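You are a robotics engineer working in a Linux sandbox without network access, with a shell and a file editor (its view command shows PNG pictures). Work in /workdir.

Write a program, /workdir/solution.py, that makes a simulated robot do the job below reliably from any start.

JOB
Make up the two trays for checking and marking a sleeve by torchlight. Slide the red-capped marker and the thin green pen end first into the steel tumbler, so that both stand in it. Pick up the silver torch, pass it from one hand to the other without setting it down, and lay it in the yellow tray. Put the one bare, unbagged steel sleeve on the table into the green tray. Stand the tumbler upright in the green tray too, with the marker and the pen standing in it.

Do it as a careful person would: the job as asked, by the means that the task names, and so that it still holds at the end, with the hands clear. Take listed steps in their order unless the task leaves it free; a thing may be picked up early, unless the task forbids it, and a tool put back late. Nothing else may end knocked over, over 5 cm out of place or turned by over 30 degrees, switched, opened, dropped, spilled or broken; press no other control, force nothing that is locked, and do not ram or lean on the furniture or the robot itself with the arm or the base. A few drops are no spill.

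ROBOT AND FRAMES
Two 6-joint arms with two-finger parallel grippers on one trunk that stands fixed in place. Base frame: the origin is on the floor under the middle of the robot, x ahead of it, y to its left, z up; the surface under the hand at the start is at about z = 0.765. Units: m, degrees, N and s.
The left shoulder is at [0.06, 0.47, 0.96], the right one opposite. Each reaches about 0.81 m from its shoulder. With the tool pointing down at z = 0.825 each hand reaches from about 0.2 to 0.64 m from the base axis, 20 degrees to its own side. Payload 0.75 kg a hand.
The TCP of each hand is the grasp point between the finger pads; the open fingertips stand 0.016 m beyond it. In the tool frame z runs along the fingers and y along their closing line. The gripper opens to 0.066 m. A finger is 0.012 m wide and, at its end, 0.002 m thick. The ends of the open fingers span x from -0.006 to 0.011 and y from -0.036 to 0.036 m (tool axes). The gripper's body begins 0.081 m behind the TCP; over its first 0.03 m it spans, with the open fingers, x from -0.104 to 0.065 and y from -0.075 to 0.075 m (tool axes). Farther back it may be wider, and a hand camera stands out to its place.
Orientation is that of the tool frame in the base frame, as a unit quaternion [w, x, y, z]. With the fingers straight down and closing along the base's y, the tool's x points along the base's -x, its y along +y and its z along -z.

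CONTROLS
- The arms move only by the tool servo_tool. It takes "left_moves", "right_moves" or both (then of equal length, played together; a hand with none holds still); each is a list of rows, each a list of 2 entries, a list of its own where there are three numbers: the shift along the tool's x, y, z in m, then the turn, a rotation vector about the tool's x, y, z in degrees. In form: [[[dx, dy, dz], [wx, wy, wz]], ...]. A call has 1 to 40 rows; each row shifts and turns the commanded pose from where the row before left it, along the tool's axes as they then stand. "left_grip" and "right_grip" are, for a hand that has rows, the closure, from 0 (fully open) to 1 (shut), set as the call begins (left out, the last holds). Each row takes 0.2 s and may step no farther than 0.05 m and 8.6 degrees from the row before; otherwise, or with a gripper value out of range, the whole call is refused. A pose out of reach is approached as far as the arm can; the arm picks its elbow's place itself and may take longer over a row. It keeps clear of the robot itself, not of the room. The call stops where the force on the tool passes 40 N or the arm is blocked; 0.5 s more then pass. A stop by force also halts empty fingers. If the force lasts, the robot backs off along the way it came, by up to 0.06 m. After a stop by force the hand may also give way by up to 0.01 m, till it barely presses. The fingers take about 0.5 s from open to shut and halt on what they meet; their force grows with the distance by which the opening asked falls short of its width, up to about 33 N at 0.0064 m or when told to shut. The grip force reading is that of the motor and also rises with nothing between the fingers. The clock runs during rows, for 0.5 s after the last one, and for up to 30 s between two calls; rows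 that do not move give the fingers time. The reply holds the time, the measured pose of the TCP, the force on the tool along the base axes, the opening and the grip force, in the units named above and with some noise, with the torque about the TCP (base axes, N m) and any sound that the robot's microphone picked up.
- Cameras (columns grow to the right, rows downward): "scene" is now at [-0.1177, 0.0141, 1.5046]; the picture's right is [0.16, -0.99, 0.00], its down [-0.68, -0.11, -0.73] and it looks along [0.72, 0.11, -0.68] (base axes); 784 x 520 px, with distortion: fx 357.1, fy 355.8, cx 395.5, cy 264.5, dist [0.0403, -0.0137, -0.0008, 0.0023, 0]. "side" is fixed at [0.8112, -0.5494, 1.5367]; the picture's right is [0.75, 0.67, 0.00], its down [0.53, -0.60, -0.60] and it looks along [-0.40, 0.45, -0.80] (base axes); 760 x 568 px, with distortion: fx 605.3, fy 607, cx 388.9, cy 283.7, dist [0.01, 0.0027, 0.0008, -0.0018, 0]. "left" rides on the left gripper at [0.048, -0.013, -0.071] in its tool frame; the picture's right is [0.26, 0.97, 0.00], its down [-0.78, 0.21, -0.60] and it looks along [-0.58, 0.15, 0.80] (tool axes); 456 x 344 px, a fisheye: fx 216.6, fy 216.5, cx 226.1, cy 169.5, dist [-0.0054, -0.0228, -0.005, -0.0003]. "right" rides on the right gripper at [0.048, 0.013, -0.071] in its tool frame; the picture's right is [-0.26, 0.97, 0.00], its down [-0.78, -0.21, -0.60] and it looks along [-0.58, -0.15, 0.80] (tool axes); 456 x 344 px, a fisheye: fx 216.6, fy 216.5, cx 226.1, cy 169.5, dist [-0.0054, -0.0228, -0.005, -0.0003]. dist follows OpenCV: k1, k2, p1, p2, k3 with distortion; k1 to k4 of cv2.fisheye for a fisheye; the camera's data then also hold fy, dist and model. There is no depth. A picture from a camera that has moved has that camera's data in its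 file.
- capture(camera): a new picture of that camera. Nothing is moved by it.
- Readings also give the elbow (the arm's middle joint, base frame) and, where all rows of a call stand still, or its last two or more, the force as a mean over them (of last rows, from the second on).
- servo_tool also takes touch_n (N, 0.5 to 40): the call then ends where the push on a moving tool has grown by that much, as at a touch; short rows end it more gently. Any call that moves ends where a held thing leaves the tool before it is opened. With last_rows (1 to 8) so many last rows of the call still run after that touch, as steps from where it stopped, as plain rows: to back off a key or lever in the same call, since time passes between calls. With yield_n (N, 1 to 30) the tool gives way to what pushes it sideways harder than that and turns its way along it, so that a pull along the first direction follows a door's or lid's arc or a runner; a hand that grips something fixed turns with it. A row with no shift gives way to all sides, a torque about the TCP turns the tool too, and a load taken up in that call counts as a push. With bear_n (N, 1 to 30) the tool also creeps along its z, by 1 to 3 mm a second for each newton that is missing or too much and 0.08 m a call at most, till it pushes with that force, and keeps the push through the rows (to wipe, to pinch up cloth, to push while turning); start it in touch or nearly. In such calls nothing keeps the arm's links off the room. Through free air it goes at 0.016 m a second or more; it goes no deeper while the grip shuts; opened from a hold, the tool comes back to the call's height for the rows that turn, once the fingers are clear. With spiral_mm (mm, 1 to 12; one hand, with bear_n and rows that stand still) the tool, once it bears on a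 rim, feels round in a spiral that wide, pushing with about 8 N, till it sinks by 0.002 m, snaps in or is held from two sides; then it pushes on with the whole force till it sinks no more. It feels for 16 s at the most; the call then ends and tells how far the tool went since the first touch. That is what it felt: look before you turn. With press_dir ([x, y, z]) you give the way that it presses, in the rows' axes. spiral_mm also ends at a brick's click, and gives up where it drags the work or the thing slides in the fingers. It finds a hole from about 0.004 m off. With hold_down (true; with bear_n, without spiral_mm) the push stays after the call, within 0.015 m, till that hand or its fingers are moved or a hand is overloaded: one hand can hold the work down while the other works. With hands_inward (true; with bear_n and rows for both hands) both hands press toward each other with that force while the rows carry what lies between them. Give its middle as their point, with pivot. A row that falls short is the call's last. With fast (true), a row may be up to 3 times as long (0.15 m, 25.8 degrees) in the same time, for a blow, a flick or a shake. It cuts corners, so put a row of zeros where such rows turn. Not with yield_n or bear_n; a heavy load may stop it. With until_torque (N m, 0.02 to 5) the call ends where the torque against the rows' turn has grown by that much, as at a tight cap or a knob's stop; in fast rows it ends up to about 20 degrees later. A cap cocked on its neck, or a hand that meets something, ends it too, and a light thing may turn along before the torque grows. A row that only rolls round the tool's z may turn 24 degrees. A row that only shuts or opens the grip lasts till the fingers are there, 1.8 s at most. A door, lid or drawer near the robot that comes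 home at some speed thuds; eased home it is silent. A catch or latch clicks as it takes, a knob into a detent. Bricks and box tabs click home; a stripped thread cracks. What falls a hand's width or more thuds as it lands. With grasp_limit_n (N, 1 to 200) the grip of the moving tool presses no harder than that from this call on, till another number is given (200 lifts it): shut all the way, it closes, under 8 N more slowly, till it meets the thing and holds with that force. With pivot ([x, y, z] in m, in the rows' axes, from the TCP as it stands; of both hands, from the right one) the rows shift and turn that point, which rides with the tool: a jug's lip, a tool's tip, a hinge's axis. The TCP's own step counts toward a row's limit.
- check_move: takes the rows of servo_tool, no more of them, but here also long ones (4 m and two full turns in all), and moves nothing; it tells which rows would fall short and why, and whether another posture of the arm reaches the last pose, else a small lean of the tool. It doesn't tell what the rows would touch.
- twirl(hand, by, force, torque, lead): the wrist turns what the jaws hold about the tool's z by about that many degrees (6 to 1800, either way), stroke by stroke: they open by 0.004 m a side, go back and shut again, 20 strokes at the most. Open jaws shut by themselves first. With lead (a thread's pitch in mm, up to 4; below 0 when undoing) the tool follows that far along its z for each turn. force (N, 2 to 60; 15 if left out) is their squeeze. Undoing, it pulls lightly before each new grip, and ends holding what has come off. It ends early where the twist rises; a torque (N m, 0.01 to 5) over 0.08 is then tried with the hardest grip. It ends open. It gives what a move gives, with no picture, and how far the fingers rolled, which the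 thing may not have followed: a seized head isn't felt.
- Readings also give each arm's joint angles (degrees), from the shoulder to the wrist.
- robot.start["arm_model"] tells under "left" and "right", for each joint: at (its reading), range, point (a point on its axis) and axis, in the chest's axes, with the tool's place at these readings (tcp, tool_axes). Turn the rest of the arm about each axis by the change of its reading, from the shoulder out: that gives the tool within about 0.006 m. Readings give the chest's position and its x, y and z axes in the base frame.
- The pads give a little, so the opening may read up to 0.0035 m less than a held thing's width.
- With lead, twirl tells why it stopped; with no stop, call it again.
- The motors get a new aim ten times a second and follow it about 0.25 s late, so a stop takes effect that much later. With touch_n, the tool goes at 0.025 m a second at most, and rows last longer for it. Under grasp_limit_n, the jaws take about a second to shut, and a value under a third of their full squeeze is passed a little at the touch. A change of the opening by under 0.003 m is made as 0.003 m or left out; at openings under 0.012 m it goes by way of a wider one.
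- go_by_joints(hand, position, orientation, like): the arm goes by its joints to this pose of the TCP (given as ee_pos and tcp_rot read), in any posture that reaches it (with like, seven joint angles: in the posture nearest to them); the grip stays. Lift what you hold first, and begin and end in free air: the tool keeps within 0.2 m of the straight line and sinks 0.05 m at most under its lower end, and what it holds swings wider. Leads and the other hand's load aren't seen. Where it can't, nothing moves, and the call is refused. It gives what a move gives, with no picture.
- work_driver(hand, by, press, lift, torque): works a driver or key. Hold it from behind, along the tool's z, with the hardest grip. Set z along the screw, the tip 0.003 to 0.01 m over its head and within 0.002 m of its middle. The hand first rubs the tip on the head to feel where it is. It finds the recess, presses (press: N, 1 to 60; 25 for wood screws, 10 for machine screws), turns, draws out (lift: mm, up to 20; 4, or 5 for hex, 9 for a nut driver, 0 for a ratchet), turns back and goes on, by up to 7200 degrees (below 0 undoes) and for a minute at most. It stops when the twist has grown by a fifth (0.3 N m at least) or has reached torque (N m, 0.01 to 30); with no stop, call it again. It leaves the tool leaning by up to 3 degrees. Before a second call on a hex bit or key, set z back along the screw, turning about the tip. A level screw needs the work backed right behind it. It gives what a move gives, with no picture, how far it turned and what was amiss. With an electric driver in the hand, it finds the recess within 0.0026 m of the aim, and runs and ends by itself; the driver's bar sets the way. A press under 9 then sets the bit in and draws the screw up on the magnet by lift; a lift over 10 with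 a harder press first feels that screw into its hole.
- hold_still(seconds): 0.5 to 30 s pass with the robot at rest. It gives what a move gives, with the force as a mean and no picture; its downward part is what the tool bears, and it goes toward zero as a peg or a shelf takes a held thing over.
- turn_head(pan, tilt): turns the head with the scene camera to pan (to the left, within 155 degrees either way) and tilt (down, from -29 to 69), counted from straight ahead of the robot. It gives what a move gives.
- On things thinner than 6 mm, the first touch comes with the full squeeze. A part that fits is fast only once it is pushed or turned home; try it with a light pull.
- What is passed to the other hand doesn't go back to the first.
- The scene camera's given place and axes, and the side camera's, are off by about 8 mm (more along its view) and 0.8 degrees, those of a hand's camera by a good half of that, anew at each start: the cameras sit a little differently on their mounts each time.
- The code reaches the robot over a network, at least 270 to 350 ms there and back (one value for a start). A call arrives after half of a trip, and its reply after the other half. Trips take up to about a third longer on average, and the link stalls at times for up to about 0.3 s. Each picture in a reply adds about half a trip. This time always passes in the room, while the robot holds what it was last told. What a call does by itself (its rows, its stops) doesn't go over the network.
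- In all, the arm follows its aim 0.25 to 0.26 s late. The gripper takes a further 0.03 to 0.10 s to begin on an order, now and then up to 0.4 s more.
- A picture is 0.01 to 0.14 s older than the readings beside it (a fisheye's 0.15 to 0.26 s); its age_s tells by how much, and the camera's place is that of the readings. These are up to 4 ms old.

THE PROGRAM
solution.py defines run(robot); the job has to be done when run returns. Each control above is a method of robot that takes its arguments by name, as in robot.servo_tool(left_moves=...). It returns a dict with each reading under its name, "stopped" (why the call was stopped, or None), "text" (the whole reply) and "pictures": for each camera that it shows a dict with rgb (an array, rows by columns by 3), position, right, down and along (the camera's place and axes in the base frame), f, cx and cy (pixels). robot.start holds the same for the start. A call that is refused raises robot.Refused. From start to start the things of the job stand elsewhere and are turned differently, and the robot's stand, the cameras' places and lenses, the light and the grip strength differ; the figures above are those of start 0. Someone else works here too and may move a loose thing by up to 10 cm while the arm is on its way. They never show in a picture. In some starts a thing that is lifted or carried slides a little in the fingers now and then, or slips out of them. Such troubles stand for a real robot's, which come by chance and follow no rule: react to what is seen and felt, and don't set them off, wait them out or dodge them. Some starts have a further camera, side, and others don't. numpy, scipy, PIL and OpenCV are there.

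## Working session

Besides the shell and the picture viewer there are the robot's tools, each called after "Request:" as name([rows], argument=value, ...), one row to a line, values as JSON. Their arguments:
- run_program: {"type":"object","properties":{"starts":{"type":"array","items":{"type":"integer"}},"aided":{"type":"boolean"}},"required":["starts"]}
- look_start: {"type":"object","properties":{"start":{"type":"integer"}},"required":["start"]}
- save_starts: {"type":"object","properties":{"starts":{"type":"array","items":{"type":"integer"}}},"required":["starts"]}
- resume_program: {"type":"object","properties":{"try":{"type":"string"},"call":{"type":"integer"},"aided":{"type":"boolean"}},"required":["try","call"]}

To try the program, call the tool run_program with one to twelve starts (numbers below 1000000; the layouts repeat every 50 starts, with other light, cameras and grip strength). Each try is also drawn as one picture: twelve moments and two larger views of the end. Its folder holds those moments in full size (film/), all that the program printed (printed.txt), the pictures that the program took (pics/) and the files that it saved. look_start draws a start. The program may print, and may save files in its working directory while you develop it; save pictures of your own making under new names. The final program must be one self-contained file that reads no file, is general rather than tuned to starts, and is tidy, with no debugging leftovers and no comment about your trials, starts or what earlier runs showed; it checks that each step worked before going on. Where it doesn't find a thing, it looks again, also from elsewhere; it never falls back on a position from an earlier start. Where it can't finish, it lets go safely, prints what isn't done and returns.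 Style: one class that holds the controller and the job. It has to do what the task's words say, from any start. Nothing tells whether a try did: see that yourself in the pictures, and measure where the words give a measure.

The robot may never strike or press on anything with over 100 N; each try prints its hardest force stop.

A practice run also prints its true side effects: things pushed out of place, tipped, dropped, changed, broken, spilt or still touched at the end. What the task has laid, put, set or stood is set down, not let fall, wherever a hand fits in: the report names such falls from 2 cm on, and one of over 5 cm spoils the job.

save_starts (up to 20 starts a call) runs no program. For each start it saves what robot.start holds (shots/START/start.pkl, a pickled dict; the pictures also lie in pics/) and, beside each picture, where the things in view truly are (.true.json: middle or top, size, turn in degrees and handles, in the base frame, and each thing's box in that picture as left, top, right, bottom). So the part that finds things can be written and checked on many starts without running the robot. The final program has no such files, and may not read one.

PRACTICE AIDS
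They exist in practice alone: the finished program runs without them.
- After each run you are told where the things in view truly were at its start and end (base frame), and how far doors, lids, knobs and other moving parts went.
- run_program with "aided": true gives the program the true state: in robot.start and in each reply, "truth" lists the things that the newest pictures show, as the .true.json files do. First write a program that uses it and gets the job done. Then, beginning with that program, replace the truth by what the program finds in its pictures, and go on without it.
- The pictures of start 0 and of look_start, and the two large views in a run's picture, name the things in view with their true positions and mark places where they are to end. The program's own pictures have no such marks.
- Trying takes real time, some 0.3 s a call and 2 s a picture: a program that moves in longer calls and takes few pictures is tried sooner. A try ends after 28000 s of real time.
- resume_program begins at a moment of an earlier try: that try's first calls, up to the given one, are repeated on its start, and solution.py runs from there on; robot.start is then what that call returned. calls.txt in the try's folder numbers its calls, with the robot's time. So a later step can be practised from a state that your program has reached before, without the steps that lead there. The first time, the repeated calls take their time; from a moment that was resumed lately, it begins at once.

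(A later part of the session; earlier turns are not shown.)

```bash
cd /workdir && cat src/d_arms.py; sed -n 1,270p src/e_job.py
```

```text
# -------------------------------------------------------------------- arms
# Joints count as on the right arm. Costs are pure numbers: 0 is easy, 1 a little awkward.

AWKWARD, IMPOSSIBLE = 13.0, 30.0
SHOULDER = {"left": np.array([0.06, 0.47, 0.96]), "right": np.array([0.06, -0.47, 0.96])}
UPPER_ARM, ELBOW_OFFSET, FOREARM, TOOL = 0.3059, np.arctan2(0.06, 0.3), 0.3, 0.1997
LOWEST, HIGHEST = DEG * np.array([[-120, -95, 39, -170, 10, -170], [120, 69, 152, 170, 123, 170]])
LEEWAY = DEG * np.array([10, 8, 25, 25, 25, 25])
DOWN = np.diag([-1.0, 1.0, -1.0])
# Weight and friction leave each joint this far beyond its command, after it rose or fell.
LAG_RISING, LAG_FALLING = DEG * np.array([[-0.13, 0.35, -0.05, -0.15, -0.15, -0.2], [0.13, 2.3, 0.7, 0.18, 0.3, 0.2]])

WIDEST, PAD_X, TIP_Z = 0.066, 0.003, 0.016
# Sections of a finger: z, x from and to, y from and to beyond half the opening.
FINGER = np.array([(-0.081, -0.027, 0.031, 0.006, 0.030), (-0.052, -0.026, 0.031, 0.006, 0.030),
                   (-0.040, -0.021, 0.020, 0.005, 0.027), (-0.014, -0.0115, 0.0145, 0.003, 0.015),
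                   (TIP_Z, -0.002, 0.009, 0.0, 0.003)])
FINGER_CORNERS = np.array([(np.interp(z, *FINGER[:, [0, x]].T), np.interp(z, *FINGER[:, [0, y]].T), z)
                           for z in TIP_Z - np.array([0, 6, 13, 21, 30, 39, 48, 56, 68, 82, 97]) / 1000
                           for x in (1, 2) for y in (3, 4)])
HAND_BODY = np.vstack([vec(*grid((-0.022, 0.022), np.linspace(-0.075, 0.075, 7), (-0.081, -0.113))),
                       vec(*grid((0.045, 0.067), (-0.024, 0, 0.024), (-0.067,))),
                       vec(*grid((-0.104, -0.08, -0.055), (-0.023, 0.023), (-0.087, -0.135))),
                       *(0.04 * circle(6) + z * UP for z in (-0.15, -0.2, -0.24))])


def other(hand):
    return HANDS[1 - HANDS.index(hand)]


def forward(hand, angles):
    """The tool's poses at these joint angles."""
    swing, lift, bend, roll, pitch, spin = np.moveaxis(angles, -1, 0)
    upper_arm, forearm = about_z(swing) @ about_y(lift + ELBOW_OFFSET), about_z(swing) @ about_y(lift + bend)
    axes = forearm @ about_z(roll) @ about_y(pitch) @ about_z(spin)
    return pose(SHOULDER[hand] + UPPER_ARM * upper_arm[..., 2] + FOREARM * forearm[..., 2] + TOOL * axes[..., 2], axes)


def joints(hand, poses):
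    """Joint angles for poses of the tool, with the elbow up; out of reach, those of a stretched arm."""
    x, y, z = np.moveaxis(poses[..., :3, 3] - TOOL * poses[..., :3, 2] - SHOULDER[hand], -1, 0)
    span = np.clip(np.sqrt(x * x + y * y + z * z), 0.05, UPPER_ARM + FOREARM - 1e-4)
    swing, slope = np.arctan2(y, x), np.arctan2(np.hypot(x, y), z)
    lift = slope - np.arccos((UPPER_ARM ** 2 + span ** 2 - FOREARM ** 2) / (2 * UPPER_ARM * span)) - ELBOW_OFFSET
    fall = slope + np.arccos((FOREARM ** 2 + span ** 2 - UPPER_ARM ** 2) / (2 * FOREARM * span))
    wrist = about_y(-fall) @ about_z(-swing) @ poses[..., :3, :3]
    return np.stack([swing, lift, fall - lift, np.arctan2(wrist[..., 1, 2], wrist[..., 0, 2]),
                     np.arccos(np.clip(wrist[..., 2, 2], -1, 1)), np.arctan2(wrist[..., 2, 1], -wrist[..., 2, 0])], -1)


def sway(hand, angles):
    """The tool's twist for a unit turn of each joint, one column a joint."""
    at, near = forward(hand, angles), forward(hand, angles + 1e-5 * np.eye(6))
    return np.hstack([(near - at)[:, :3, 3], turn_of(near[:, :3, :3] @ at[:3, :3].T)]).T / 1e-5


def joint_cost(angles):
    """The cost of being near the ends of the joints' ranges."""
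    margin = np.minimum(angles - LOWEST, HIGHEST - angles) / LEEWAY
    return (2 * np.clip(1 - margin, 0, 3) ** 2 + 8 * np.clip(1 - 4 * margin, 0, 1) + IMPOSSIBLE * (margin < 0)).sum(-1)


def pinch_cost(room, margin):
    """The cost of passing with less room than the margin."""
    return 4 * np.clip(1 - room / margin, 0, 2) ** 2 + IMPOSSIBLE * (room < -0.003)


def finger_points(side, gap):
    return (FINGER_CORNERS + np.multiply.outer(gap, (0, 0.5, 0))[..., None, :]) * (1, side, 1)


def hand_points(gap):
    """Points on the hand, in the tool's frame, for each opening."""
    body = np.broadcast_to(HAND_BODY, np.shape(gap) + HAND_BODY.shape)
    return np.concatenate([finger_points(-1, gap), finger_points(1, gap), body], -2)


def backed(poses, by):
    """Poses of the tool drawn back along its fingers."""
    return shifted(poses, -by * poses[..., :3, 2])


def between(values, places, marks=None):
    """Rows interpolated at these places; the given rows stand at marks, or evenly from 0 to 1."""
    marks = np.linspace(0, 1, len(values)) if marks is None else marks
    return np.stack([np.interp(places, marks, column) for column in values.T], -1)


def row_steps(poses):
    """The shifts and the turns (degrees) from each pose to the next, in its own axes."""
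    steps = inverse(poses[:-1]) @ poses[1:]
    return steps[:, :3, 3], turn_of(steps[:, :3, :3]) / DEG


def cheapest(costs, dear_costs, batch=150, most=3000):
    """The index and total of the best option. dear_costs(indices) is asked only where it may matter."""
    order, best, total = np.argsort(costs)[:most], None, IMPOSSIBLE
    for first in range(0, len(order), batch):
        some = order[first:first + batch]
        some = some[costs[some] < total]
        if not len(some):
            break
        totals = costs[some] + dear_costs(some)
        if totals.min() < total:
            best, total = some[totals.argmin()], totals.min()
    return best, total


# ------------------------------------------------------------------ grasps
# A grasp is a pose of the tool in the thing's frame, with the opening before it and a cost.

def grasp_set(point, axes, depth, gap, cost):
    """Grasps that have the point on the pads' middle line, that deep behind the fingertips."""
    poses = pose(point, axes) @ pose(vec(-PAD_X, 0, depth - TIP_Z), np.eye(3))
    return Record(poses=poses, gap=gap + 0 * cost, cost=cost)


def along_axis(place, facing, tilt, roll):
    """Tool axes and points for grasps across a lying thing, at a place on its axis."""
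    axes = about_z(roll) @ about_y(-np.pi / 2) @ about_z(np.pi * (facing < 0)) @ about_y(tilt) @ DOWN
    return vec(0, 0, place), axes


def pen_grasps(name):
    """Near one end, with the fingertips at the table and the hand leaning away from the other end."""
    end, side, tilt, spare = grid((-1, 1), (-1, 1), DEG * np.array([0, 10, 18, 26]), (0.012, 0.018, 0.026))
    radius, length = SHAPES[name].rest[2, 3], SHAPES[name].walls[-1, 0]
    depth = (min(radius + 0.001, 0.008) - 0.0055 * np.sin(tilt)) / np.cos(tilt)
    cost = 0.4 * abs(tilt - 18 * DEG) / (10 * DEG) + 30 * (0.026 - spare) + 0.5 * (side < 0)
    return grasp_set(*along_axis(end * (length - 0.024), end * side, tilt * side, 0), depth, 2 * radius + spare, cost)


def torch_grasps(place, rolls):
    facing, tilt, roll, gap = grid((-1, 1), DEG * np.array([-38, -27, -14, 0, 14, 27, 38]), DEG * np.array(rolls),
                                   (0.040, 0.052))
    depth = (0.015 - 0.0055 * abs(np.sin(tilt))) / np.cos(tilt)
    return grasp_set(*along_axis(place, facing, tilt, roll), depth, gap, 3 * tilt ** 2 + 2 * (abs(roll) - abs(roll).min()))


def wall_grasps(radius, height, depth, taper, gap):
    """One finger inside and one outside the wall, whose top is at that radius and height."""
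    around, facing, tilt = grid(np.arange(24) * 15 * DEG, (-1, 1), DEG * np.array([-42, -33, -22, -10, 0, 10, 22, 33, 42]))
    frame = pose(0 * UP, about_z(around)) @ pose((0, radius, height), about_x(-taper))
    grasps = grasp_set(0 * UP, about_z(np.pi * (facing < 0)) @ about_y(tilt) @ DOWN, depth, gap, 4 * tilt ** 2)
    grasps.poses = frame @ grasps.poses
    return grasps


GRASPS = {"marker": pen_grasps("marker"), "pen": pen_grasps("pen"), "torch": torch_grasps(0.011, (-10, 0, 10)),
          "sleeve": wall_grasps(0.027, 0.035, 0.024, 0.0, 0.034),
          "tumbler": wall_grasps(0.0345, TUMBLER_HEIGHT, 0.022, 6 * DEG, 0.026)}
GRIP_WIDTHS = {"marker": (0.011, 0.024), "pen": (0.003, 0.016), "torch": (0.022, 0.034),
               "sleeve": (0.002, 0.022), "tumbler": (0.0012, 0.009)}
TAKE_OVER = torch_grasps(-0.026, (-130, -112, 112, 130))


def in_tumbler(name, foot, towards, lean, end):
    """Poses of a pen in the tumbler's frame: its lower end at foot, leaning towards that
    bearing, with its own z up (end 1) or down (end -1)."""
    axes = about_z(towards) @ about_y(lean)
    flip = np.where(np.reshape(end, (-1, 1, 1)) > 0, about_z(np.pi), about_y(np.pi))
    return pose(foot + TUMBLER_FLOOR * UP + SHAPES[name].walls[-1, 0] * axes[..., 2], axes @ flip)


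def stances(name):
    """The ways in which a pen may stand in the tumbler."""
    radius = SHAPES[name].rest[2, 3]
    feet = (0.024 - radius) * np.vstack([0 * UP, circle(6) / 2, circle(12)])
    tops = (0.035 - radius) * np.vstack([0 * UP, circle(6) / 3, circle(14) * 2 / 3, circle(28)])
    foot, top, end = grid(np.arange(len(feet)), np.arange(len(tops)), (-1, 1))
    x, y, _ = (tops[top] - feet[foot]).T
    return in_tumbler(name, feet[foot], np.arctan2(y, x), np.arctan2(np.hypot(x, y), TUMBLER_HEIGHT - TUMBLER_FLOOR), end)


STANCES = {name: stances(name) for name in PENS}


# --------------------------------------------------------------------- job

GOALS = {"marker": "tumbler", "pen": "tumbler", "torch": "yellow tray", "sleeve": "green tray", "tumbler": "green tray"}
MIDDLE, ANYWHERE, OTHER_HAND = "middle of the table", "nearest free place", "other hand"
STEPS_A_THING, ROUNDS = 12, 3
PARKED = {hand: pose(SHOULDER[hand] + (0.22, 0, 0.10), DOWN) for hand in HANDS}
HEAD_VIEWS = ((0, 48), (-25, 52), (25, 52))
WORK_X, WORK_Y, STORE_X = (0.27, 0.76), (-0.8, 0.8), 0.67
PLATFORM_X, PLATFORM_Z = 0.18, 0.84
# Standard deviations of twists: the error of the head's camera; that of a hand at its usual place,
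# which comes from offsets of the joints; the rest of it, which wanders with the posture.
HEAD_ERROR = np.r_[0.008, 0.008, 0.008, [1.0 * DEG] * 3]
HAND_ERROR = np.r_[0.0022, 0.0022, 0.0022, [2.8 * DEG] * 3]
HAND_DRIFT = np.r_[0.003, 0.003, 0.003, [0.7 * DEG] * 3]
MOUNT_ERROR = np.r_[0.0045, 0.0035, 0.0045, [0.4 * DEG] * 3]
MODEL_ERROR = np.r_[0.001, 0.001, 0.001, [1.2 * DEG] * 3]


class Setback(Exception):
    """A move or a step did not work; it may on another go."""


class Job:
    """The controller of both arms, what it knows of the table, and the steps of the job."""

    def __init__(self, robot):
        self.robot, self.reading = robot, robot.start
        self.lag = {hand: (LAG_RISING + LAG_FALLING) / 2 for hand in HANDS}
        self.mount, self.last_posture = {}, {hand: self.posture(hand) for hand in HANDS}
        # The filter's state: the head's error twist, each arm's joint offsets and error twist,
        # and each thing's x, y and yaw.
        doubts = {"scene": np.diag(HEAD_ERROR), **dict.fromkeys(SHAPES, np.eye(3))}
        for hand in HANDS:
            usual = sway(hand, joints(hand, pose(SHOULDER[hand] + (0.43, 0, -0.01), DOWN)))
            doubts[hand] = block_diag(np.linalg.solve(usual, np.diag(HAND_ERROR)), np.diag(HAND_DRIFT))
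        ends = np.cumsum([len(doubt) for doubt in doubts.values()])
        self.part = {name: np.arange(end - len(doubts[name]), end) for name, end in zip(doubts, ends)}
        self.state = np.zeros(ends[-1])
        self.cov = block_diag(*(doubt @ doubt.T for doubt in doubts.values()))
        self.resting = set()    # things whose place on the table or in a tray is known
        self.held = {}          # thing: its hand, its pose in the tool's frame, the opening that frees it, its goals
        self.standing = {}      # pen: its pose in the tumbler's frame
        self.evidence = {name: np.zeros(len(STANCES[name])) for name in PENS}
        self.relayed = set()
        self.torch_taker = None

    # ------------------------------------------------------- what is where

    def read_pose(self, hand):
        w, *xyz = self.reading[f"{hand}_tcp_rot"]
        return pose(self.reading[f"{hand}_ee_pos"], Rotation.from_quat([*xyz, w]).as_matrix())

    def posture(self, hand):
        return joints(hand, self.read_pose(hand))

    def reached(self, hand, angles):
        """Where the tool truly is when the joints read these angles, as far as the errors are known."""
        offsets, twist = self.state[self.part[hand]].reshape(2, 6)
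        return twisted(forward(hand, angles + offsets), twist)

    def angles(self, hand, poses):
        """The readings of the joints at which the tool truly has these poses."""
        offsets, twist = self.state[self.part[hand]].reshape(2, 6)
        return joints(hand, twisted(poses, -twist)) - offsets

    def tool(self, hand):
        return self.reached(hand, self.posture(hand))

    def opening(self, hand):
        return self.reading[f"{hand}_grip_width"]

    def load(self, hand):
        return next((name for name, hold in self.held.items() if hold.hand == hand), None)

    def known(self):
        placed = {*self.resting, *self.held}
        return [name for name in SHAPES if name in placed or name in self.standing and "tumbler" in placed]

    def tray_under(self, point):
        return next((tray for tray in TRAYS if tray in self.resting
                     and (abs(carry(inverse(self.pose_of(tray)), point[None])[0, :2]) < TRAY_FOOT).all()), None)

    def pose_of(self, name):
        if name in self.held:
            return self.tool(self.held[name].hand) @ self.held[name].pose
        if name in self.standing:
            return self.pose_of("tumbler") @ self.standing[name]
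        x, y, yaw = self.state[self.part[name]]
        raised = name not in TRAYS and self.tray_under(vec(x, y, TABLE)) is not None
        return resting(name, x, y, yaw, TABLE + TRAY_FLOOR * raised)

    def skin(self, name):
        """Points on a thing and on all that stands in it, in its own frame."""
        contents = [carry(at, SHAPES[pen].skin) for pen, at in self.standing.items() if name == "tumbler"]
        return np.vstack([SHAPES[name].skin, *contents])

    def note_resting(self, name, at, doubt):
        """Start a thing's place afresh, within doubt metres of that pose."""
        part, heading = self.part[name], at[:2, 2 if name in PENS + ("torch",) else 0]
        self.state[part] = *at[:2, 3], np.arctan2(heading[1], heading[0])
        self.cov[part], self.cov[:, part] = 0, 0
        self.cov[part, part] = np.array([doubt, doubt, 10 * doubt]) ** 2
        self.resting.add(name)

    def is_in(self, name, goal):
        """Whether all of a thing that is lower than the rim of that tray or tumbler is inside it."""
        skin = carry(inverse(self.pose_of(goal)) @ self.pose_of(name), SHAPES[name].skin)
        low = skin[skin[:, 2] < SHAPES[goal].walls[-1, 0] - 0.01, :2]
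        return bool(np.all(abs(low) < np.add(TRAY_RIM, 0.003) if goal in TRAYS else np.hypot(*low.T) < 0.042))

    def is_done(self, name):
        goal = GOALS[name]
        if name in PENS:
            return name in self.standing
        if not ({name, goal} <= self.resting and self.is_in(name, goal)):
            return False
        if name == "sleeve":
            leaves_room = abs((inverse(self.pose_of(goal)) @ self.pose_of(name))[0, 3]) > 0.02
            return leaves_room or self.is_done("tumbler")
        return name != "torch" or self.torch_taker is not None

    # ------------------------------------------------------------- looking

    def calibrate(self, hand):
        """Find how the hand's camera sits on its mount from where it sees the open fingers."""
        view = analyse(self.robot.start["pictures"][hand])
        view.pose = inverse(self.read_pose(hand)) @ view.pose
        fingers = fit(view, OPEN_FINGERS, np.eye(4), np.diag(MOUNT_ERROR))
        self.mount[hand] = inverse(fingers.pose) @ view.pose if fingers.score > 0.6 else view.pose

    def drift(self, hand):
        """Forget as much of a hand's error twist as its arm has moved."""
        posture, part = self.posture(hand), self.part[hand][6:]
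        kept = np.exp(-0.005 - np.linalg.norm((posture - self.last_posture[hand]) * (1, 1, 1, 0.5, 0.5, 0.3)) / 3)
        self.state[part] *= kept
        self.cov[part] *= kept
        self.cov[:, part] *= kept
        self.cov[part, part] += (1 - kept ** 2) * HAND_DRIFT ** 2
        self.last_posture[hand] = posture

    def aim(self, view):
        """Give the view its camera's pose, as far as the errors are known."""
        if view.camera in HANDS:
            view.pose = self.tool(view.camera) @ self.mount[view.camera]
        else:
            view.pose = twisted(camera_pose(view.lens), self.state[self.part["scene"]])

    def link(self, view, carrier, point):
        """The twist of a point that rides with the head or a hand, for each change of the filter's state."""
        link, part = np.zeros((6, len(self.state))), self.part[carrier]
        link[:, part[-6:]] = np.eye(6)
        if carrier in HANDS:
            link[:, part[:6]] = sway(carrier, self.posture(carrier) + self.state[part[:6]])
        origin = self.tool(carrier) if carrier in HANDS else view.pose
        link[:3] += np.cross(link[3:].T, point - origin[:3, 3]).T
        return link

    def uncover(self, view, name):
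        """Mark the part of the view in which neither hands nor nearer things hide this thing."""
        def away(thing):
            return np.linalg.norm(carry(self.pose_of(thing), SHAPES[thing].skin).mean(0) - view.pose[:3, 3])

        placed = [*self.resting, *self.held]
        view.free = view.clear.copy()
        for thing in placed:
            if thing not in (name, *TRAYS) and (name not in placed or away(thing) < away(name) + 0.1 * (name in TRAYS)):
                hide(view, carry(self.pose_of(thing), self.skin(thing) if thing in self.held else SHAPES[thing].skin))

    def take_view(self, camera):
        view = analyse(self.robot.capture(camera=camera)["pictures"][camera])
        view.camera = camera
        for hand in HANDS:
            self.drift(hand)
        self.aim(view)
        for hand in HANDS:
            for side, sections in itertools.product((-1, 1), (np.s_[:32], np.s_[28:])):
                hide(view, carry(self.tool(hand), finger_points(side, self.opening(hand))[sections]))
            if hand != camera:
                hide(view, carry(self.tool(hand), HAND_BODY))
        view.clear = view.free
        return view

    def sight(self, view, name, leeway=1.0):
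        """Fit a thing near its known place, at rest or in the other hand, and let the filter learn from it."""
        at, form, hold = self.pose_of(name), SHAPES[name], self.held.get(name)
        link = -self.link(view, view.camera, at[:3, 3])
        if hold:
            link += self.link(view, hold.hand, at[:3, 3])
        else:
            link[[0, 1, 5], self.part[name]] = 1
        depth = 0.012 * (at[:3, 3] - view.pose[:3, 3])
        doubt = link @ self.cov @ link.T + np.diag(((2.5 if hold else 1) * MODEL_ERROR) ** 2)
        doubt[:3, :3] += np.outer(depth, depth)
        found = fit(view, form, at, leeway * np.linalg.cholesky(doubt).T, partial=bool(hold))
        if found.score < form.sure or found.strain > 4.5:
            return False
        gain = self.cov @ link.T @ np.linalg.inv(np.eye(6) + found.info @ doubt)
        self.state += gain @ found.pull
        self.cov -= gain @ found.info @ link @ self.cov
        self.cov = (self.cov + self.cov.T) / 2
        self.aim(view)
        return True

    def discover(self, view, name, rival=0.0):
        """Search the table, as far as the view shows it well, or only around the thing's known place.
        A find has to agree better than the rival. Sleeves beyond STORE_X are stock."""
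        self.uncover(view, name)
        form = SHAPES[name] if name == "tumbler" and self.standing else SHAPES[name].sought
        step = 0.008 + 0.004 * (name in TRAYS)
        x, y = grid(np.arange(WORK_X[0], STORE_X if name == "sleeve" else WORK_X[1], step), np.arange(*WORK_Y, step))
        points = vec(x, y, TABLE + 0.012)
        near = np.linalg.norm(points - view.pose[:3, 3], axis=1) < (0.42 if view.camera in HANDS else 1.3)
        if name in self.resting:
            near &= np.linalg.norm((points - self.pose_of(name)[:3, 3])[:, :2], axis=1) < 0.13
        near &= promising(view, form, points)
        if not near.any():
            return False
        yaws = np.arange(0, form.period, 12) * DEG if form.period else self.state[self.part[name][2:]]
        place, yaw = grid(np.flatnonzero(near), yaws)
        fits = [found for found in search(view, form, resting(name, x[place], y[place], yaw), step)
                if found.share > 0.55 and found.score > max(SHAPES[name].sought.sure, rival)]
        if fits:
            self.standing.pop(name, None)
            self.note_resting(name, fits[0].pose, 0.02)
        return bool(fits) and self.sight(view, name, 0.1)

    def sight_held(self, view, name):
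        """Fit a thing in the fingers, where it may have slid or swung, mostly by little."""
        at, tool = self.pose_of(name), self.tool(view.camera)
        fits = []
        for leeway in (1, 3):
            sizes = 0.005 * leeway, 0.001, 0.003 * leeway, 0.015, 0.08 * leeway, 0.015
            spread = np.kron(np.eye(2), tool[:3, :3].T) * np.reshape(sizes, (6, 1))
            spread[:, :3] += np.cross(spread[:, 3:], at[:3, 3] - tool[:3, 3])
            fits.append(fit(view, SHAPES[name], at, spread, partial=True))
            fits[-1].score -= 0.04 * (leeway - 1)
        found = max(fits, key=lambda found: found.score)
        if found.score > SHAPES[name].sure:
            self.held[name].pose = inverse(tool) @ found.pose
        return found.score > SHAPES[name].sure

    def sight_standing(self, view, name):
        """Weigh the stances of a pen in the tumbler, by what shows above the rim and through the mouth.
        Gives whether the pen shows there."""
        tumbler = self.pose_of("tumbler")
        points, places, votes = stripe_votes(view, name, tumbler @ STANCES[name])
        points, eye = carry(inverse(tumbler), points), carry(inverse(tumbler), view.pose[None, :3, 3])[0]
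        part = (TUMBLER_HEIGHT - points[..., 2:]) / np.maximum(eye[2] - points[..., 2:], 1e-3)
        shown = (part[..., 0] < 0) | (np.linalg.norm((points + part * (eye - points))[..., :2], axis=-1) < 0.033)
        view.free = view.clear.copy()
        if name == "pen" and "marker" in self.standing:
            hide(view, carry(self.pose_of("marker"), SHAPES["marker"].skin), 1)
        score = (votes * shown * sample(view.free, places)).sum(1)
        self.last=score
        if name in self.standing or score.max() > STANDS[name]:
            self.evidence[name] = np.maximum(self.evidence[name] - self.evidence[name].max(), -2.5) + score
            upturned = STANCES[name][:, 2, 2] * self.standing.get(name, 0 * DOWN)[2, 2] < 0
            self.standing[name] = STANCES[name][(self.evidence[name] - 4 * upturned).argmax()]
        return score.max() > STANDS[name]

    def stir(self):
        """The pens in the tumbler may have been moved: earlier views count for little."""
        self.evidence = {name: 0.3 * evidence for name, evidence in self.evidence.items()}

    def look(self, camera, *wanted):
        """Take a picture and better the places of all that it shows. Gives the names of what is seen."""
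        view, seen, missing = self.take_view(camera), set(), []
        for name, hold in self.held.items():
```

```bash
cd /workdir && sed -n 271,560p src/e_job.py
```

```text
            self.uncover(view, name)
            if self.sight_held(view, name) if hold.hand == camera else name in wanted and self.sight(view, name):
                seen.add(name)
        for name in SHAPES:
            if name in self.resting:
                if name in wanted:
                    self.cov[self.part[name], self.part[name]] += np.array([0.003, 0.003, 0.03]) ** 2
                self.uncover(view, name)
                share = self.share(view, name)
                if share > 0.35 and self.sight(view, name):
                    seen.add(name)
                elif share > 0.8 or name in wanted:
                    missing.append(name)
            elif name in wanted and name not in (*self.held, *PENS):
                missing.append(name)
        seen.update([name for name in missing if self.discover(view, name)])
        for name in PENS:
            if name not in (*self.resting, *self.held):
                stands = "tumbler" in seen and self.sight_standing(view, name)
                if name in wanted and self.discover(view, name, stands) or stands:
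                    seen.add(name)
        return seen

    def share(self, view, name):
        at = self.pose_of(name)
        if view.camera in HANDS and np.linalg.norm(at[:3, 3] - view.pose[:3, 3]) > 0.42:
            return 0
        return agreement(view, SHAPES[name], at[None])[1][0]

    def inspect(self, hand, name, near, *also):
        """Look at a thing from a pose that differs from near no more than a good view needs, and
        from a second one if it or the things also wanted do not show. Gives the names of what is seen."""
        steps = np.arange(-3, 4) * 0.04
        x, y, z, pitch = grid(steps, steps, steps[1:-1], DEG * np.array([-20, 0, 20, 40]))
        poses = shifted(near, vec(x, y, z)) @ pose(0 * UP, about_y(pitch))
        lens, load = self.robot.start["pictures"][hand], self.load(hand)
        blank = Record(lens=lens, pose=self.mount[hand], free=lens_mask(lens))
        for side in (-1, 1):
            hide(blank, finger_points(side, self.opening(hand)), 8)
        if load:
            hide(blank, carry(self.held[load].pose, self.skin(load)), 8)
        points = carry(inverse(poses @ self.mount[hand]) @ self.pose_of(name), self.skin(name))
        hidden = 1 - sample(blank.free, pixels(lens, points)).mean(1)
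        far = np.maximum(np.linalg.norm(points.mean(1), axis=1) - 0.27, 0)
        arm = joint_cost(self.angles(hand, poses))
        costs = (8 * np.sqrt(x * x + y * y + z * z) + 1.2 * abs(pitch) + 6 * hidden + 10 * far
                 + 0.3 * arm + IMPOSSIBLE * (arm > IMPOSSIBLE))
        seen = set()
        for _ in range(2):
            best, _ = cheapest(costs, lambda some: self.passing_cost(hand, poses[some]), 40)
            if best is None or {name, *also} <= seen:
                break
            self.travel(hand, poses[best])
            seen |= self.look(hand, name, *also)
            costs += 4 * (np.linalg.norm((poses - poses[best])[:, :3, 3], axis=1) < 0.07)
        return seen

    def overlook(self, name):
        """Look down on the place of a thing with the nearer hand. Gives the names of what is seen."""
        place = self.pose_of(name)[:3, 3]
        hand = "left" if place[1] > 0 else "right"
        x, y, _ = place - SHOULDER[hand]
        axes = about_z(np.arctan2(y, x))
        self.park(other(hand))
        near = pose(SHOULDER[hand] + axes @ (min(np.hypot(x, y) - 0.06, 0.46), 0, 0), axes @ DOWN)
        return self.inspect(hand, "tumbler" if name in self.standing else name, near, name)

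    def look_round(self, names, pan, tilt):
        """Look with the head, past the parked hands. Gives the names of what is seen."""
        for hand in HANDS:
            self.park(hand)
        if np.abs(np.subtract(self.reading["head pan, tilt"], (pan, tilt))).max() > 1:
            self.reading = self.robot.turn_head(pan=pan, tilt=tilt)
            self.cov[self.part["scene"], self.part["scene"]] += (HEAD_ERROR / 2) ** 2
        return self.look("scene", *names)

    def locate(self, *names):
        """See where these things are: with the head; with a hand where they were; then all over
        the table with the head and the hands. Gives the set of those that are not found."""
        lost = set(names) - self.look_round(names, *HEAD_VIEWS[0])
        for name in self.known():
            if name in lost:
                lost -= self.overlook(name)
        self.resting -= lost
        for pan, tilt in HEAD_VIEWS:
            if lost:
                lost -= self.look_round(lost, pan, tilt)
        for hand, swing in itertools.product(HANDS, (55, 25, -5)):
            if lost:
                self.park(other(hand))
                axes = about_z(swing * DEG * (1 if hand == "right" else -1))
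                self.travel(hand, pose(SHOULDER[hand] + axes @ (0.38, 0, 0.05), axes @ DOWN))
                lost -= self.look(hand, *lost)
        return lost

    # -------------------------------------------------------------- moving

    def room(self, hand, points, skip):
        """The least distance from each set of points to the other hand and to the things not skipped."""
        room = np.full(points.shape[:-1], 0.05)
        low, high = points.reshape(-1, 3).min(0) - 0.16, points.reshape(-1, 3).max(0) + 0.16
        for name in self.known():
            at = self.pose_of(name)
            if name not in skip and not (name in self.standing and "tumbler" in skip) \
                    and (low < at[:3, 3]).all() and (at[:3, 3] < high).all():
                room = np.minimum(room, distance(name, at, points) + 0.004 * (name in self.standing))
        partner = self.tool(other(hand))
        if (low - 0.1 < partner[:3, 3]).all() and (partner[:3, 3] < high + 0.1).all():
            tree = cKDTree(carry(partner, hand_points(self.opening(other(hand)))))
            room = np.minimum(room, tree.query(points, distance_upper_bound=0.06)[0] - 0.005)
        return room.min(-1)

    def hand_room(self, hand, poses, gap, skip=()):
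        """The room around the hand at these poses; its fingertips may touch the table."""
        local = hand_points(gap)
        points = carry(poses, local)
        height = points[..., 2] - TABLE + np.maximum(0.013 - 0.6 * (TIP_Z - local[..., 2]), 0)
        platform = np.maximum(points[..., 0] - PLATFORM_X, points[..., 2] - PLATFORM_Z)
        return np.minimum(self.room(hand, points, skip), np.minimum(height, platform).min(-1))

    def passing_cost(self, hand, poses):
        """The cost of bringing the hand, as it is and with its load, through these poses."""
        name = self.load(hand)
        room = self.hand_room(hand, poses, self.opening(hand), [name])
        if name:
            points = carry(poses @ self.held[name].pose, self.skin(name))
            room = np.minimum.reduce([room, self.room(hand, points, [name]), points[..., 2].min(-1) - TABLE])
        return pinch_cost(room, 0.03)

    def reach_cost(self, hand, stations):
        """The cost for the arm of passing each row of tool poses in turn."""
        angles = self.angles(hand, stations)
        return joint_cost(angles).max(-1) + 2 * (np.diff(angles, axis=-2)[..., 3:] ** 2).sum((-1, -2))

    def command(self, hand, aims, gap=None):
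        """Send the rows that lead the commanded pose through these joint angles."""
        rows = np.stack(row_steps(forward(hand, aims)), 1).round(6).tolist()
        grip = {} if gap is None else {f"{hand}_grip": float(np.clip(1 - gap / WIDEST, 0, 1))}
        for first in range(0, len(rows), 40):
            try:
                self.reading = self.robot.servo_tool(**{f"{hand}_moves": rows[first:first + 40]}, **grip)
            except self.robot.Refused as refusal:
                raise Setback(f"a move of the {hand} hand was refused: {refusal}") from refusal
            if self.reading["stopped"]:
                self.lag[hand] = (LAG_RISING + LAG_FALLING) / 2
                if "left the tool" in self.reading["stopped"]:
                    self.held.pop(self.load(hand), None)
                raise Setback(f"the {hand} hand was {self.reading['stopped']}")

    def set_grip(self, hand, gap):
        self.command(hand, np.tile(self.posture(hand), (2, 1)), gap)

    def follow(self, hand, via, pace, gap=None):
        """Move through these joint angles, easing in and out, by pace metres a row at most.
        Each joint's command leads it by its lag. Gives the last command."""
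        path = between(np.vstack([self.posture(hand), via]), np.linspace(0, 1, 300))
        aims = [path[0] - self.lag[hand]]
        for angles, step in zip(path[1:], np.diff(path, axis=0)):
            settled = np.where(step > 0, LAG_RISING, LAG_FALLING)
            self.lag[hand] = settled + (self.lag[hand] - settled) * np.exp(-abs(step) / (0.06 * DEG))
            aims.append(angles - self.lag[hand])
        shifts, turns = row_steps(forward(hand, np.array(aims)))
        rows = np.maximum(np.linalg.norm(shifts, axis=1) / pace, np.linalg.norm(turns, axis=1) / 7.5)
        marks = np.r_[0, np.cumsum(rows)]
        eased = marks[-1] * (1 - np.cos(np.linspace(0, np.pi, int(marks[-1] * np.pi / 2) + 3))) / 2
        self.command(hand, between(np.array(aims), eased, marks), gap)
        return aims[-1]

    def slide(self, hand, goal, pace=0.015, gap=None):
        """Move the tool to a pose along a straight line."""
        start = self.tool(hand)
        twist = np.r_[goal[:3, 3] - start[:3, 3], turn_of(goal[:3, :3] @ start[:3, :3].T)]
        via = self.angles(hand, twisted(start, np.linspace(0, 1, 11)[:, None] * twist))
        if np.abs(np.diff(via, axis=0)).max() > 25 * DEG:
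            raise Setback(f"the {hand} wrist cannot follow the line")
        return self.follow(hand, via[1:], pace, gap)

    def press(self, hand, goal, way, beyond, pace):
        """Slide to a pose and that far beyond it along the way, then take the push off again.
        Gives how far short of the pose the tool has stayed."""
        aimed = self.slide(hand, shifted(goal, beyond * way), pace)
        short = (goal - self.tool(hand))[:3, 3] @ way
        if short + beyond > 0.003:
            self.command(hand, np.linspace(aimed, self.posture(hand) - self.lag[hand], 4))
        return short

    def travel(self, hand, goal, gap=None):
        """Move the tool to a pose through free air, rising no higher than it takes to keep clear."""
        ends = np.stack([self.tool(hand), goal])
        upward = UP + 0.3 * unit((SHOULDER[hand] - ends[:, :3, 3]) * (1, 1, 0))
        routes = []
        for top in (0, 0.86, 0.89, 0.92, 0.95, 0.98, 1.02, 1.06):
            raised = shifted(ends, np.maximum(top - ends[:, 2, 3], 0)[:, None] * upward)
            via = self.angles(hand, np.stack([ends[0], *raised, ends[1]]))
            path = between(via, np.r_[np.linspace(0, 1, 6), np.linspace(1, 2, 30), np.linspace(2, 3, 6)] / 3)
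            poses = self.reached(hand, path)
            steps = np.linalg.norm(np.diff(poses[:, :3, 3], axis=0), axis=1) + 0.03 * abs(np.diff(path, axis=0)).max(1)
            cost = steps @ (1 + 4 * self.passing_cost(hand, poses[1:])) + 0.03 * joint_cost(via).sum()
            routes.append((cost, top, via))
        self.follow(hand, min(routes)[2][1:], 0.03 if self.load(hand) else 0.04, gap)

    def park(self, hand):
        if not self.is_parked(hand):
            self.travel(hand, PARKED[hand])

    def is_parked(self, hand):
        return alike(self.tool(hand), PARKED[hand], 0.05, 30 * DEG)

    def draw_in(self, hand):
        """Park from the start, before the table is known: in towards the shoulder first, then round."""
        start, parked = self.posture(hand), joints(hand, PARKED[hand])
        self.follow(hand, [np.r_[start[0], parked[1:5], start[5]], parked], 0.04, WIDEST)

    # ------------------------------------------------------------ planning

    def targets(self, name, goal):
        """Poses in which a thing may be set down at a goal, their costs, and how high above it starts."""
        if goal == "tumbler":
            towards, lean, aside, end = grid(np.arange(24) * 15 * DEG, DEG * np.array([5, 11, 16]), (-1, 0, 1), (-1, 1))
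            aside = aside * (0.016 - SHAPES[name].rest[2, 3]) * bool(self.standing)
            foot = (about_z(towards) @ vec(-0.04 * np.tan(lean), aside, 0)[..., None])[..., 0]
            poses = self.pose_of(goal) @ in_tumbler(name, foot, towards, lean, end)
            outward = np.cos(towards + self.state[self.part[goal][2]])
            return Record(poses=poses, cost=0.2 * (end > 0) + 0.6 * (1 - outward), rise=0.11)
        if goal == MIDDLE:
            x, y, yaw = grid(np.arange(0.38, 0.52, 0.025), np.arange(-6, 7) * 0.025, np.arange(12) * 30 * DEG)
            poses = resting(name, x, y, yaw)
            points = carry(poses, SHAPES[name].skin)
            cost = 25 * (np.hypot(x - SHOULDER["left"][0], abs(y) + SHOULDER["left"][1]) - 0.56)
            for thing in self.resting - {name}:
                margin = 0.11 if thing == "tumbler" else 0.05
                cost += pinch_cost(distance(thing, self.pose_of(thing), points).min(1), margin)
            cost += IMPOSSIBLE * np.array([self.tray_under(at[:3, 3]) is not None for at in poses])
            best = np.argsort(cost)[:240]
            onward = self.onward_cost(name, poses[best]) if name in PENS and "tumbler" in self.resting else 0
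            return Record(poses=poses[best], cost=cost[best] + onward, rise=0.055)
        if goal == ANYWHERE:
            x, y, yaw = grid(np.arange(0.38, 0.64, 0.04), np.arange(-12, 13) * 0.04, np.arange(8) * 45 * DEG)
            poses = pose(vec(x, y, 0), about_z(yaw) @ DOWN) @ self.held[name].pose
            lowest = min(carry(poses[0], SHAPES[name].skin)[:, 2].min(), -TIP_Z)
            return Record(poses=shifted(poses, (TABLE - lowest) * UP), cost=0 * x, rise=0.055)
        if name == "torch":
            aside, yaw, roll = grid((-0.02, -0.01, 0, 0.01, 0.02), (0, np.pi), np.arange(48) * 7.5 * DEG)
            poses = resting(name, 0, aside, yaw, TRAY_FLOOR) @ pose(0 * UP, about_z(roll))
            return Record(poses=self.pose_of(goal) @ poses, cost=15 * abs(aside), rise=0.055)
        side, shift, yaw = grid((-1, 1), (0, 0.009) if name == "tumbler" else (0,), np.arange(24) * 15 * DEG)
        along, cost = side * (0.042 + shift), 150 * shift
        if name == "sleeve":
            far_end = carry(self.pose_of(goal), vec(-along, 0, 0))
            reach = np.min([np.linalg.norm((far_end - at)[:, :2], axis=1) for at in SHOULDER.values()], 0)
            cost = 20 * np.maximum(reach - 0.55, 0)
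        return Record(poses=self.pose_of(goal) @ resting(name, along, 0, yaw, TRAY_FLOOR), cost=cost, rise=0.055)

    def onward_cost(self, name, poses):
        """The least cost for an arm of taking a thing from each of these poses to its goal."""
        grasps, targets = GRASPS[name], self.targets(name, GOALS[name])
        ends = poses[:, None] @ grasps.poses
        stations = np.stack([backed(ends, 0.07), ends], 2)
        costs = [grasps.cost + self.reach_cost(hand, stations) + self.put_costs(hand, name, targets, grasps.poses)[0].min(1)
                 for hand in HANDS]
        return np.minimum(np.min(costs, (0, 2)), 8)

    def put_costs(self, hand, name, targets, grips):
        """The arm's cost for each grip (rows) at each target (columns), and the tool's poses there."""
        tools = targets.poses @ grips[:, None]
        costs = np.full(tools.shape[:2], IMPOSSIBLE)
        upright = tools[..., 2, 2] < (-0.7 if name == "torch" else 0)
        ends = tools[upright]
        costs[upright] = self.reach_cost(hand, np.stack([shifted(ends, targets.rise * UP), ends, backed(ends, 0.07)], 1))
        return costs + targets.cost, tools

    def plan_put(self, hand, name, goal, grips, gaps, grip_costs):
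        """The best way to set a thing down with one of these grips, or None."""
        targets = self.targets(name, goal)
        costs, tools = self.put_costs(hand, name, targets, grips)
        costs += grip_costs[:, None] + self.detour(hand, tools) * (self.load(hand) == name)

        def crowding(some):
            grip, target = np.unravel_index(some, costs.shape)
            ends, rises = tools[grip, target], targets.rise * np.array([0, 0.2, 0.5, 1])[:, None] * UP
            stations = np.stack([shifted(ends, rises[1]), ends, backed(ends, 0.02), backed(ends, 0.05)], 1)
            load = carry(shifted(targets.poses[target][:, None], rises), SHAPES[name].skin)
            return (pinch_cost(self.hand_room(hand, stations, gaps[grip][:, None], [name]).min(1), 0.012)
                    + pinch_cost(self.room(hand, load, [name]).min(1) + 0.002, 0.012))

        best, cost = cheapest(costs.ravel(), crowding)
        if best is None:
            return None
        grip, target = np.unravel_index(best, costs.shape)
        return Record(hand=hand, cost=cost, grip=grip, end=tools[grip, target], rise=targets.rise)
```

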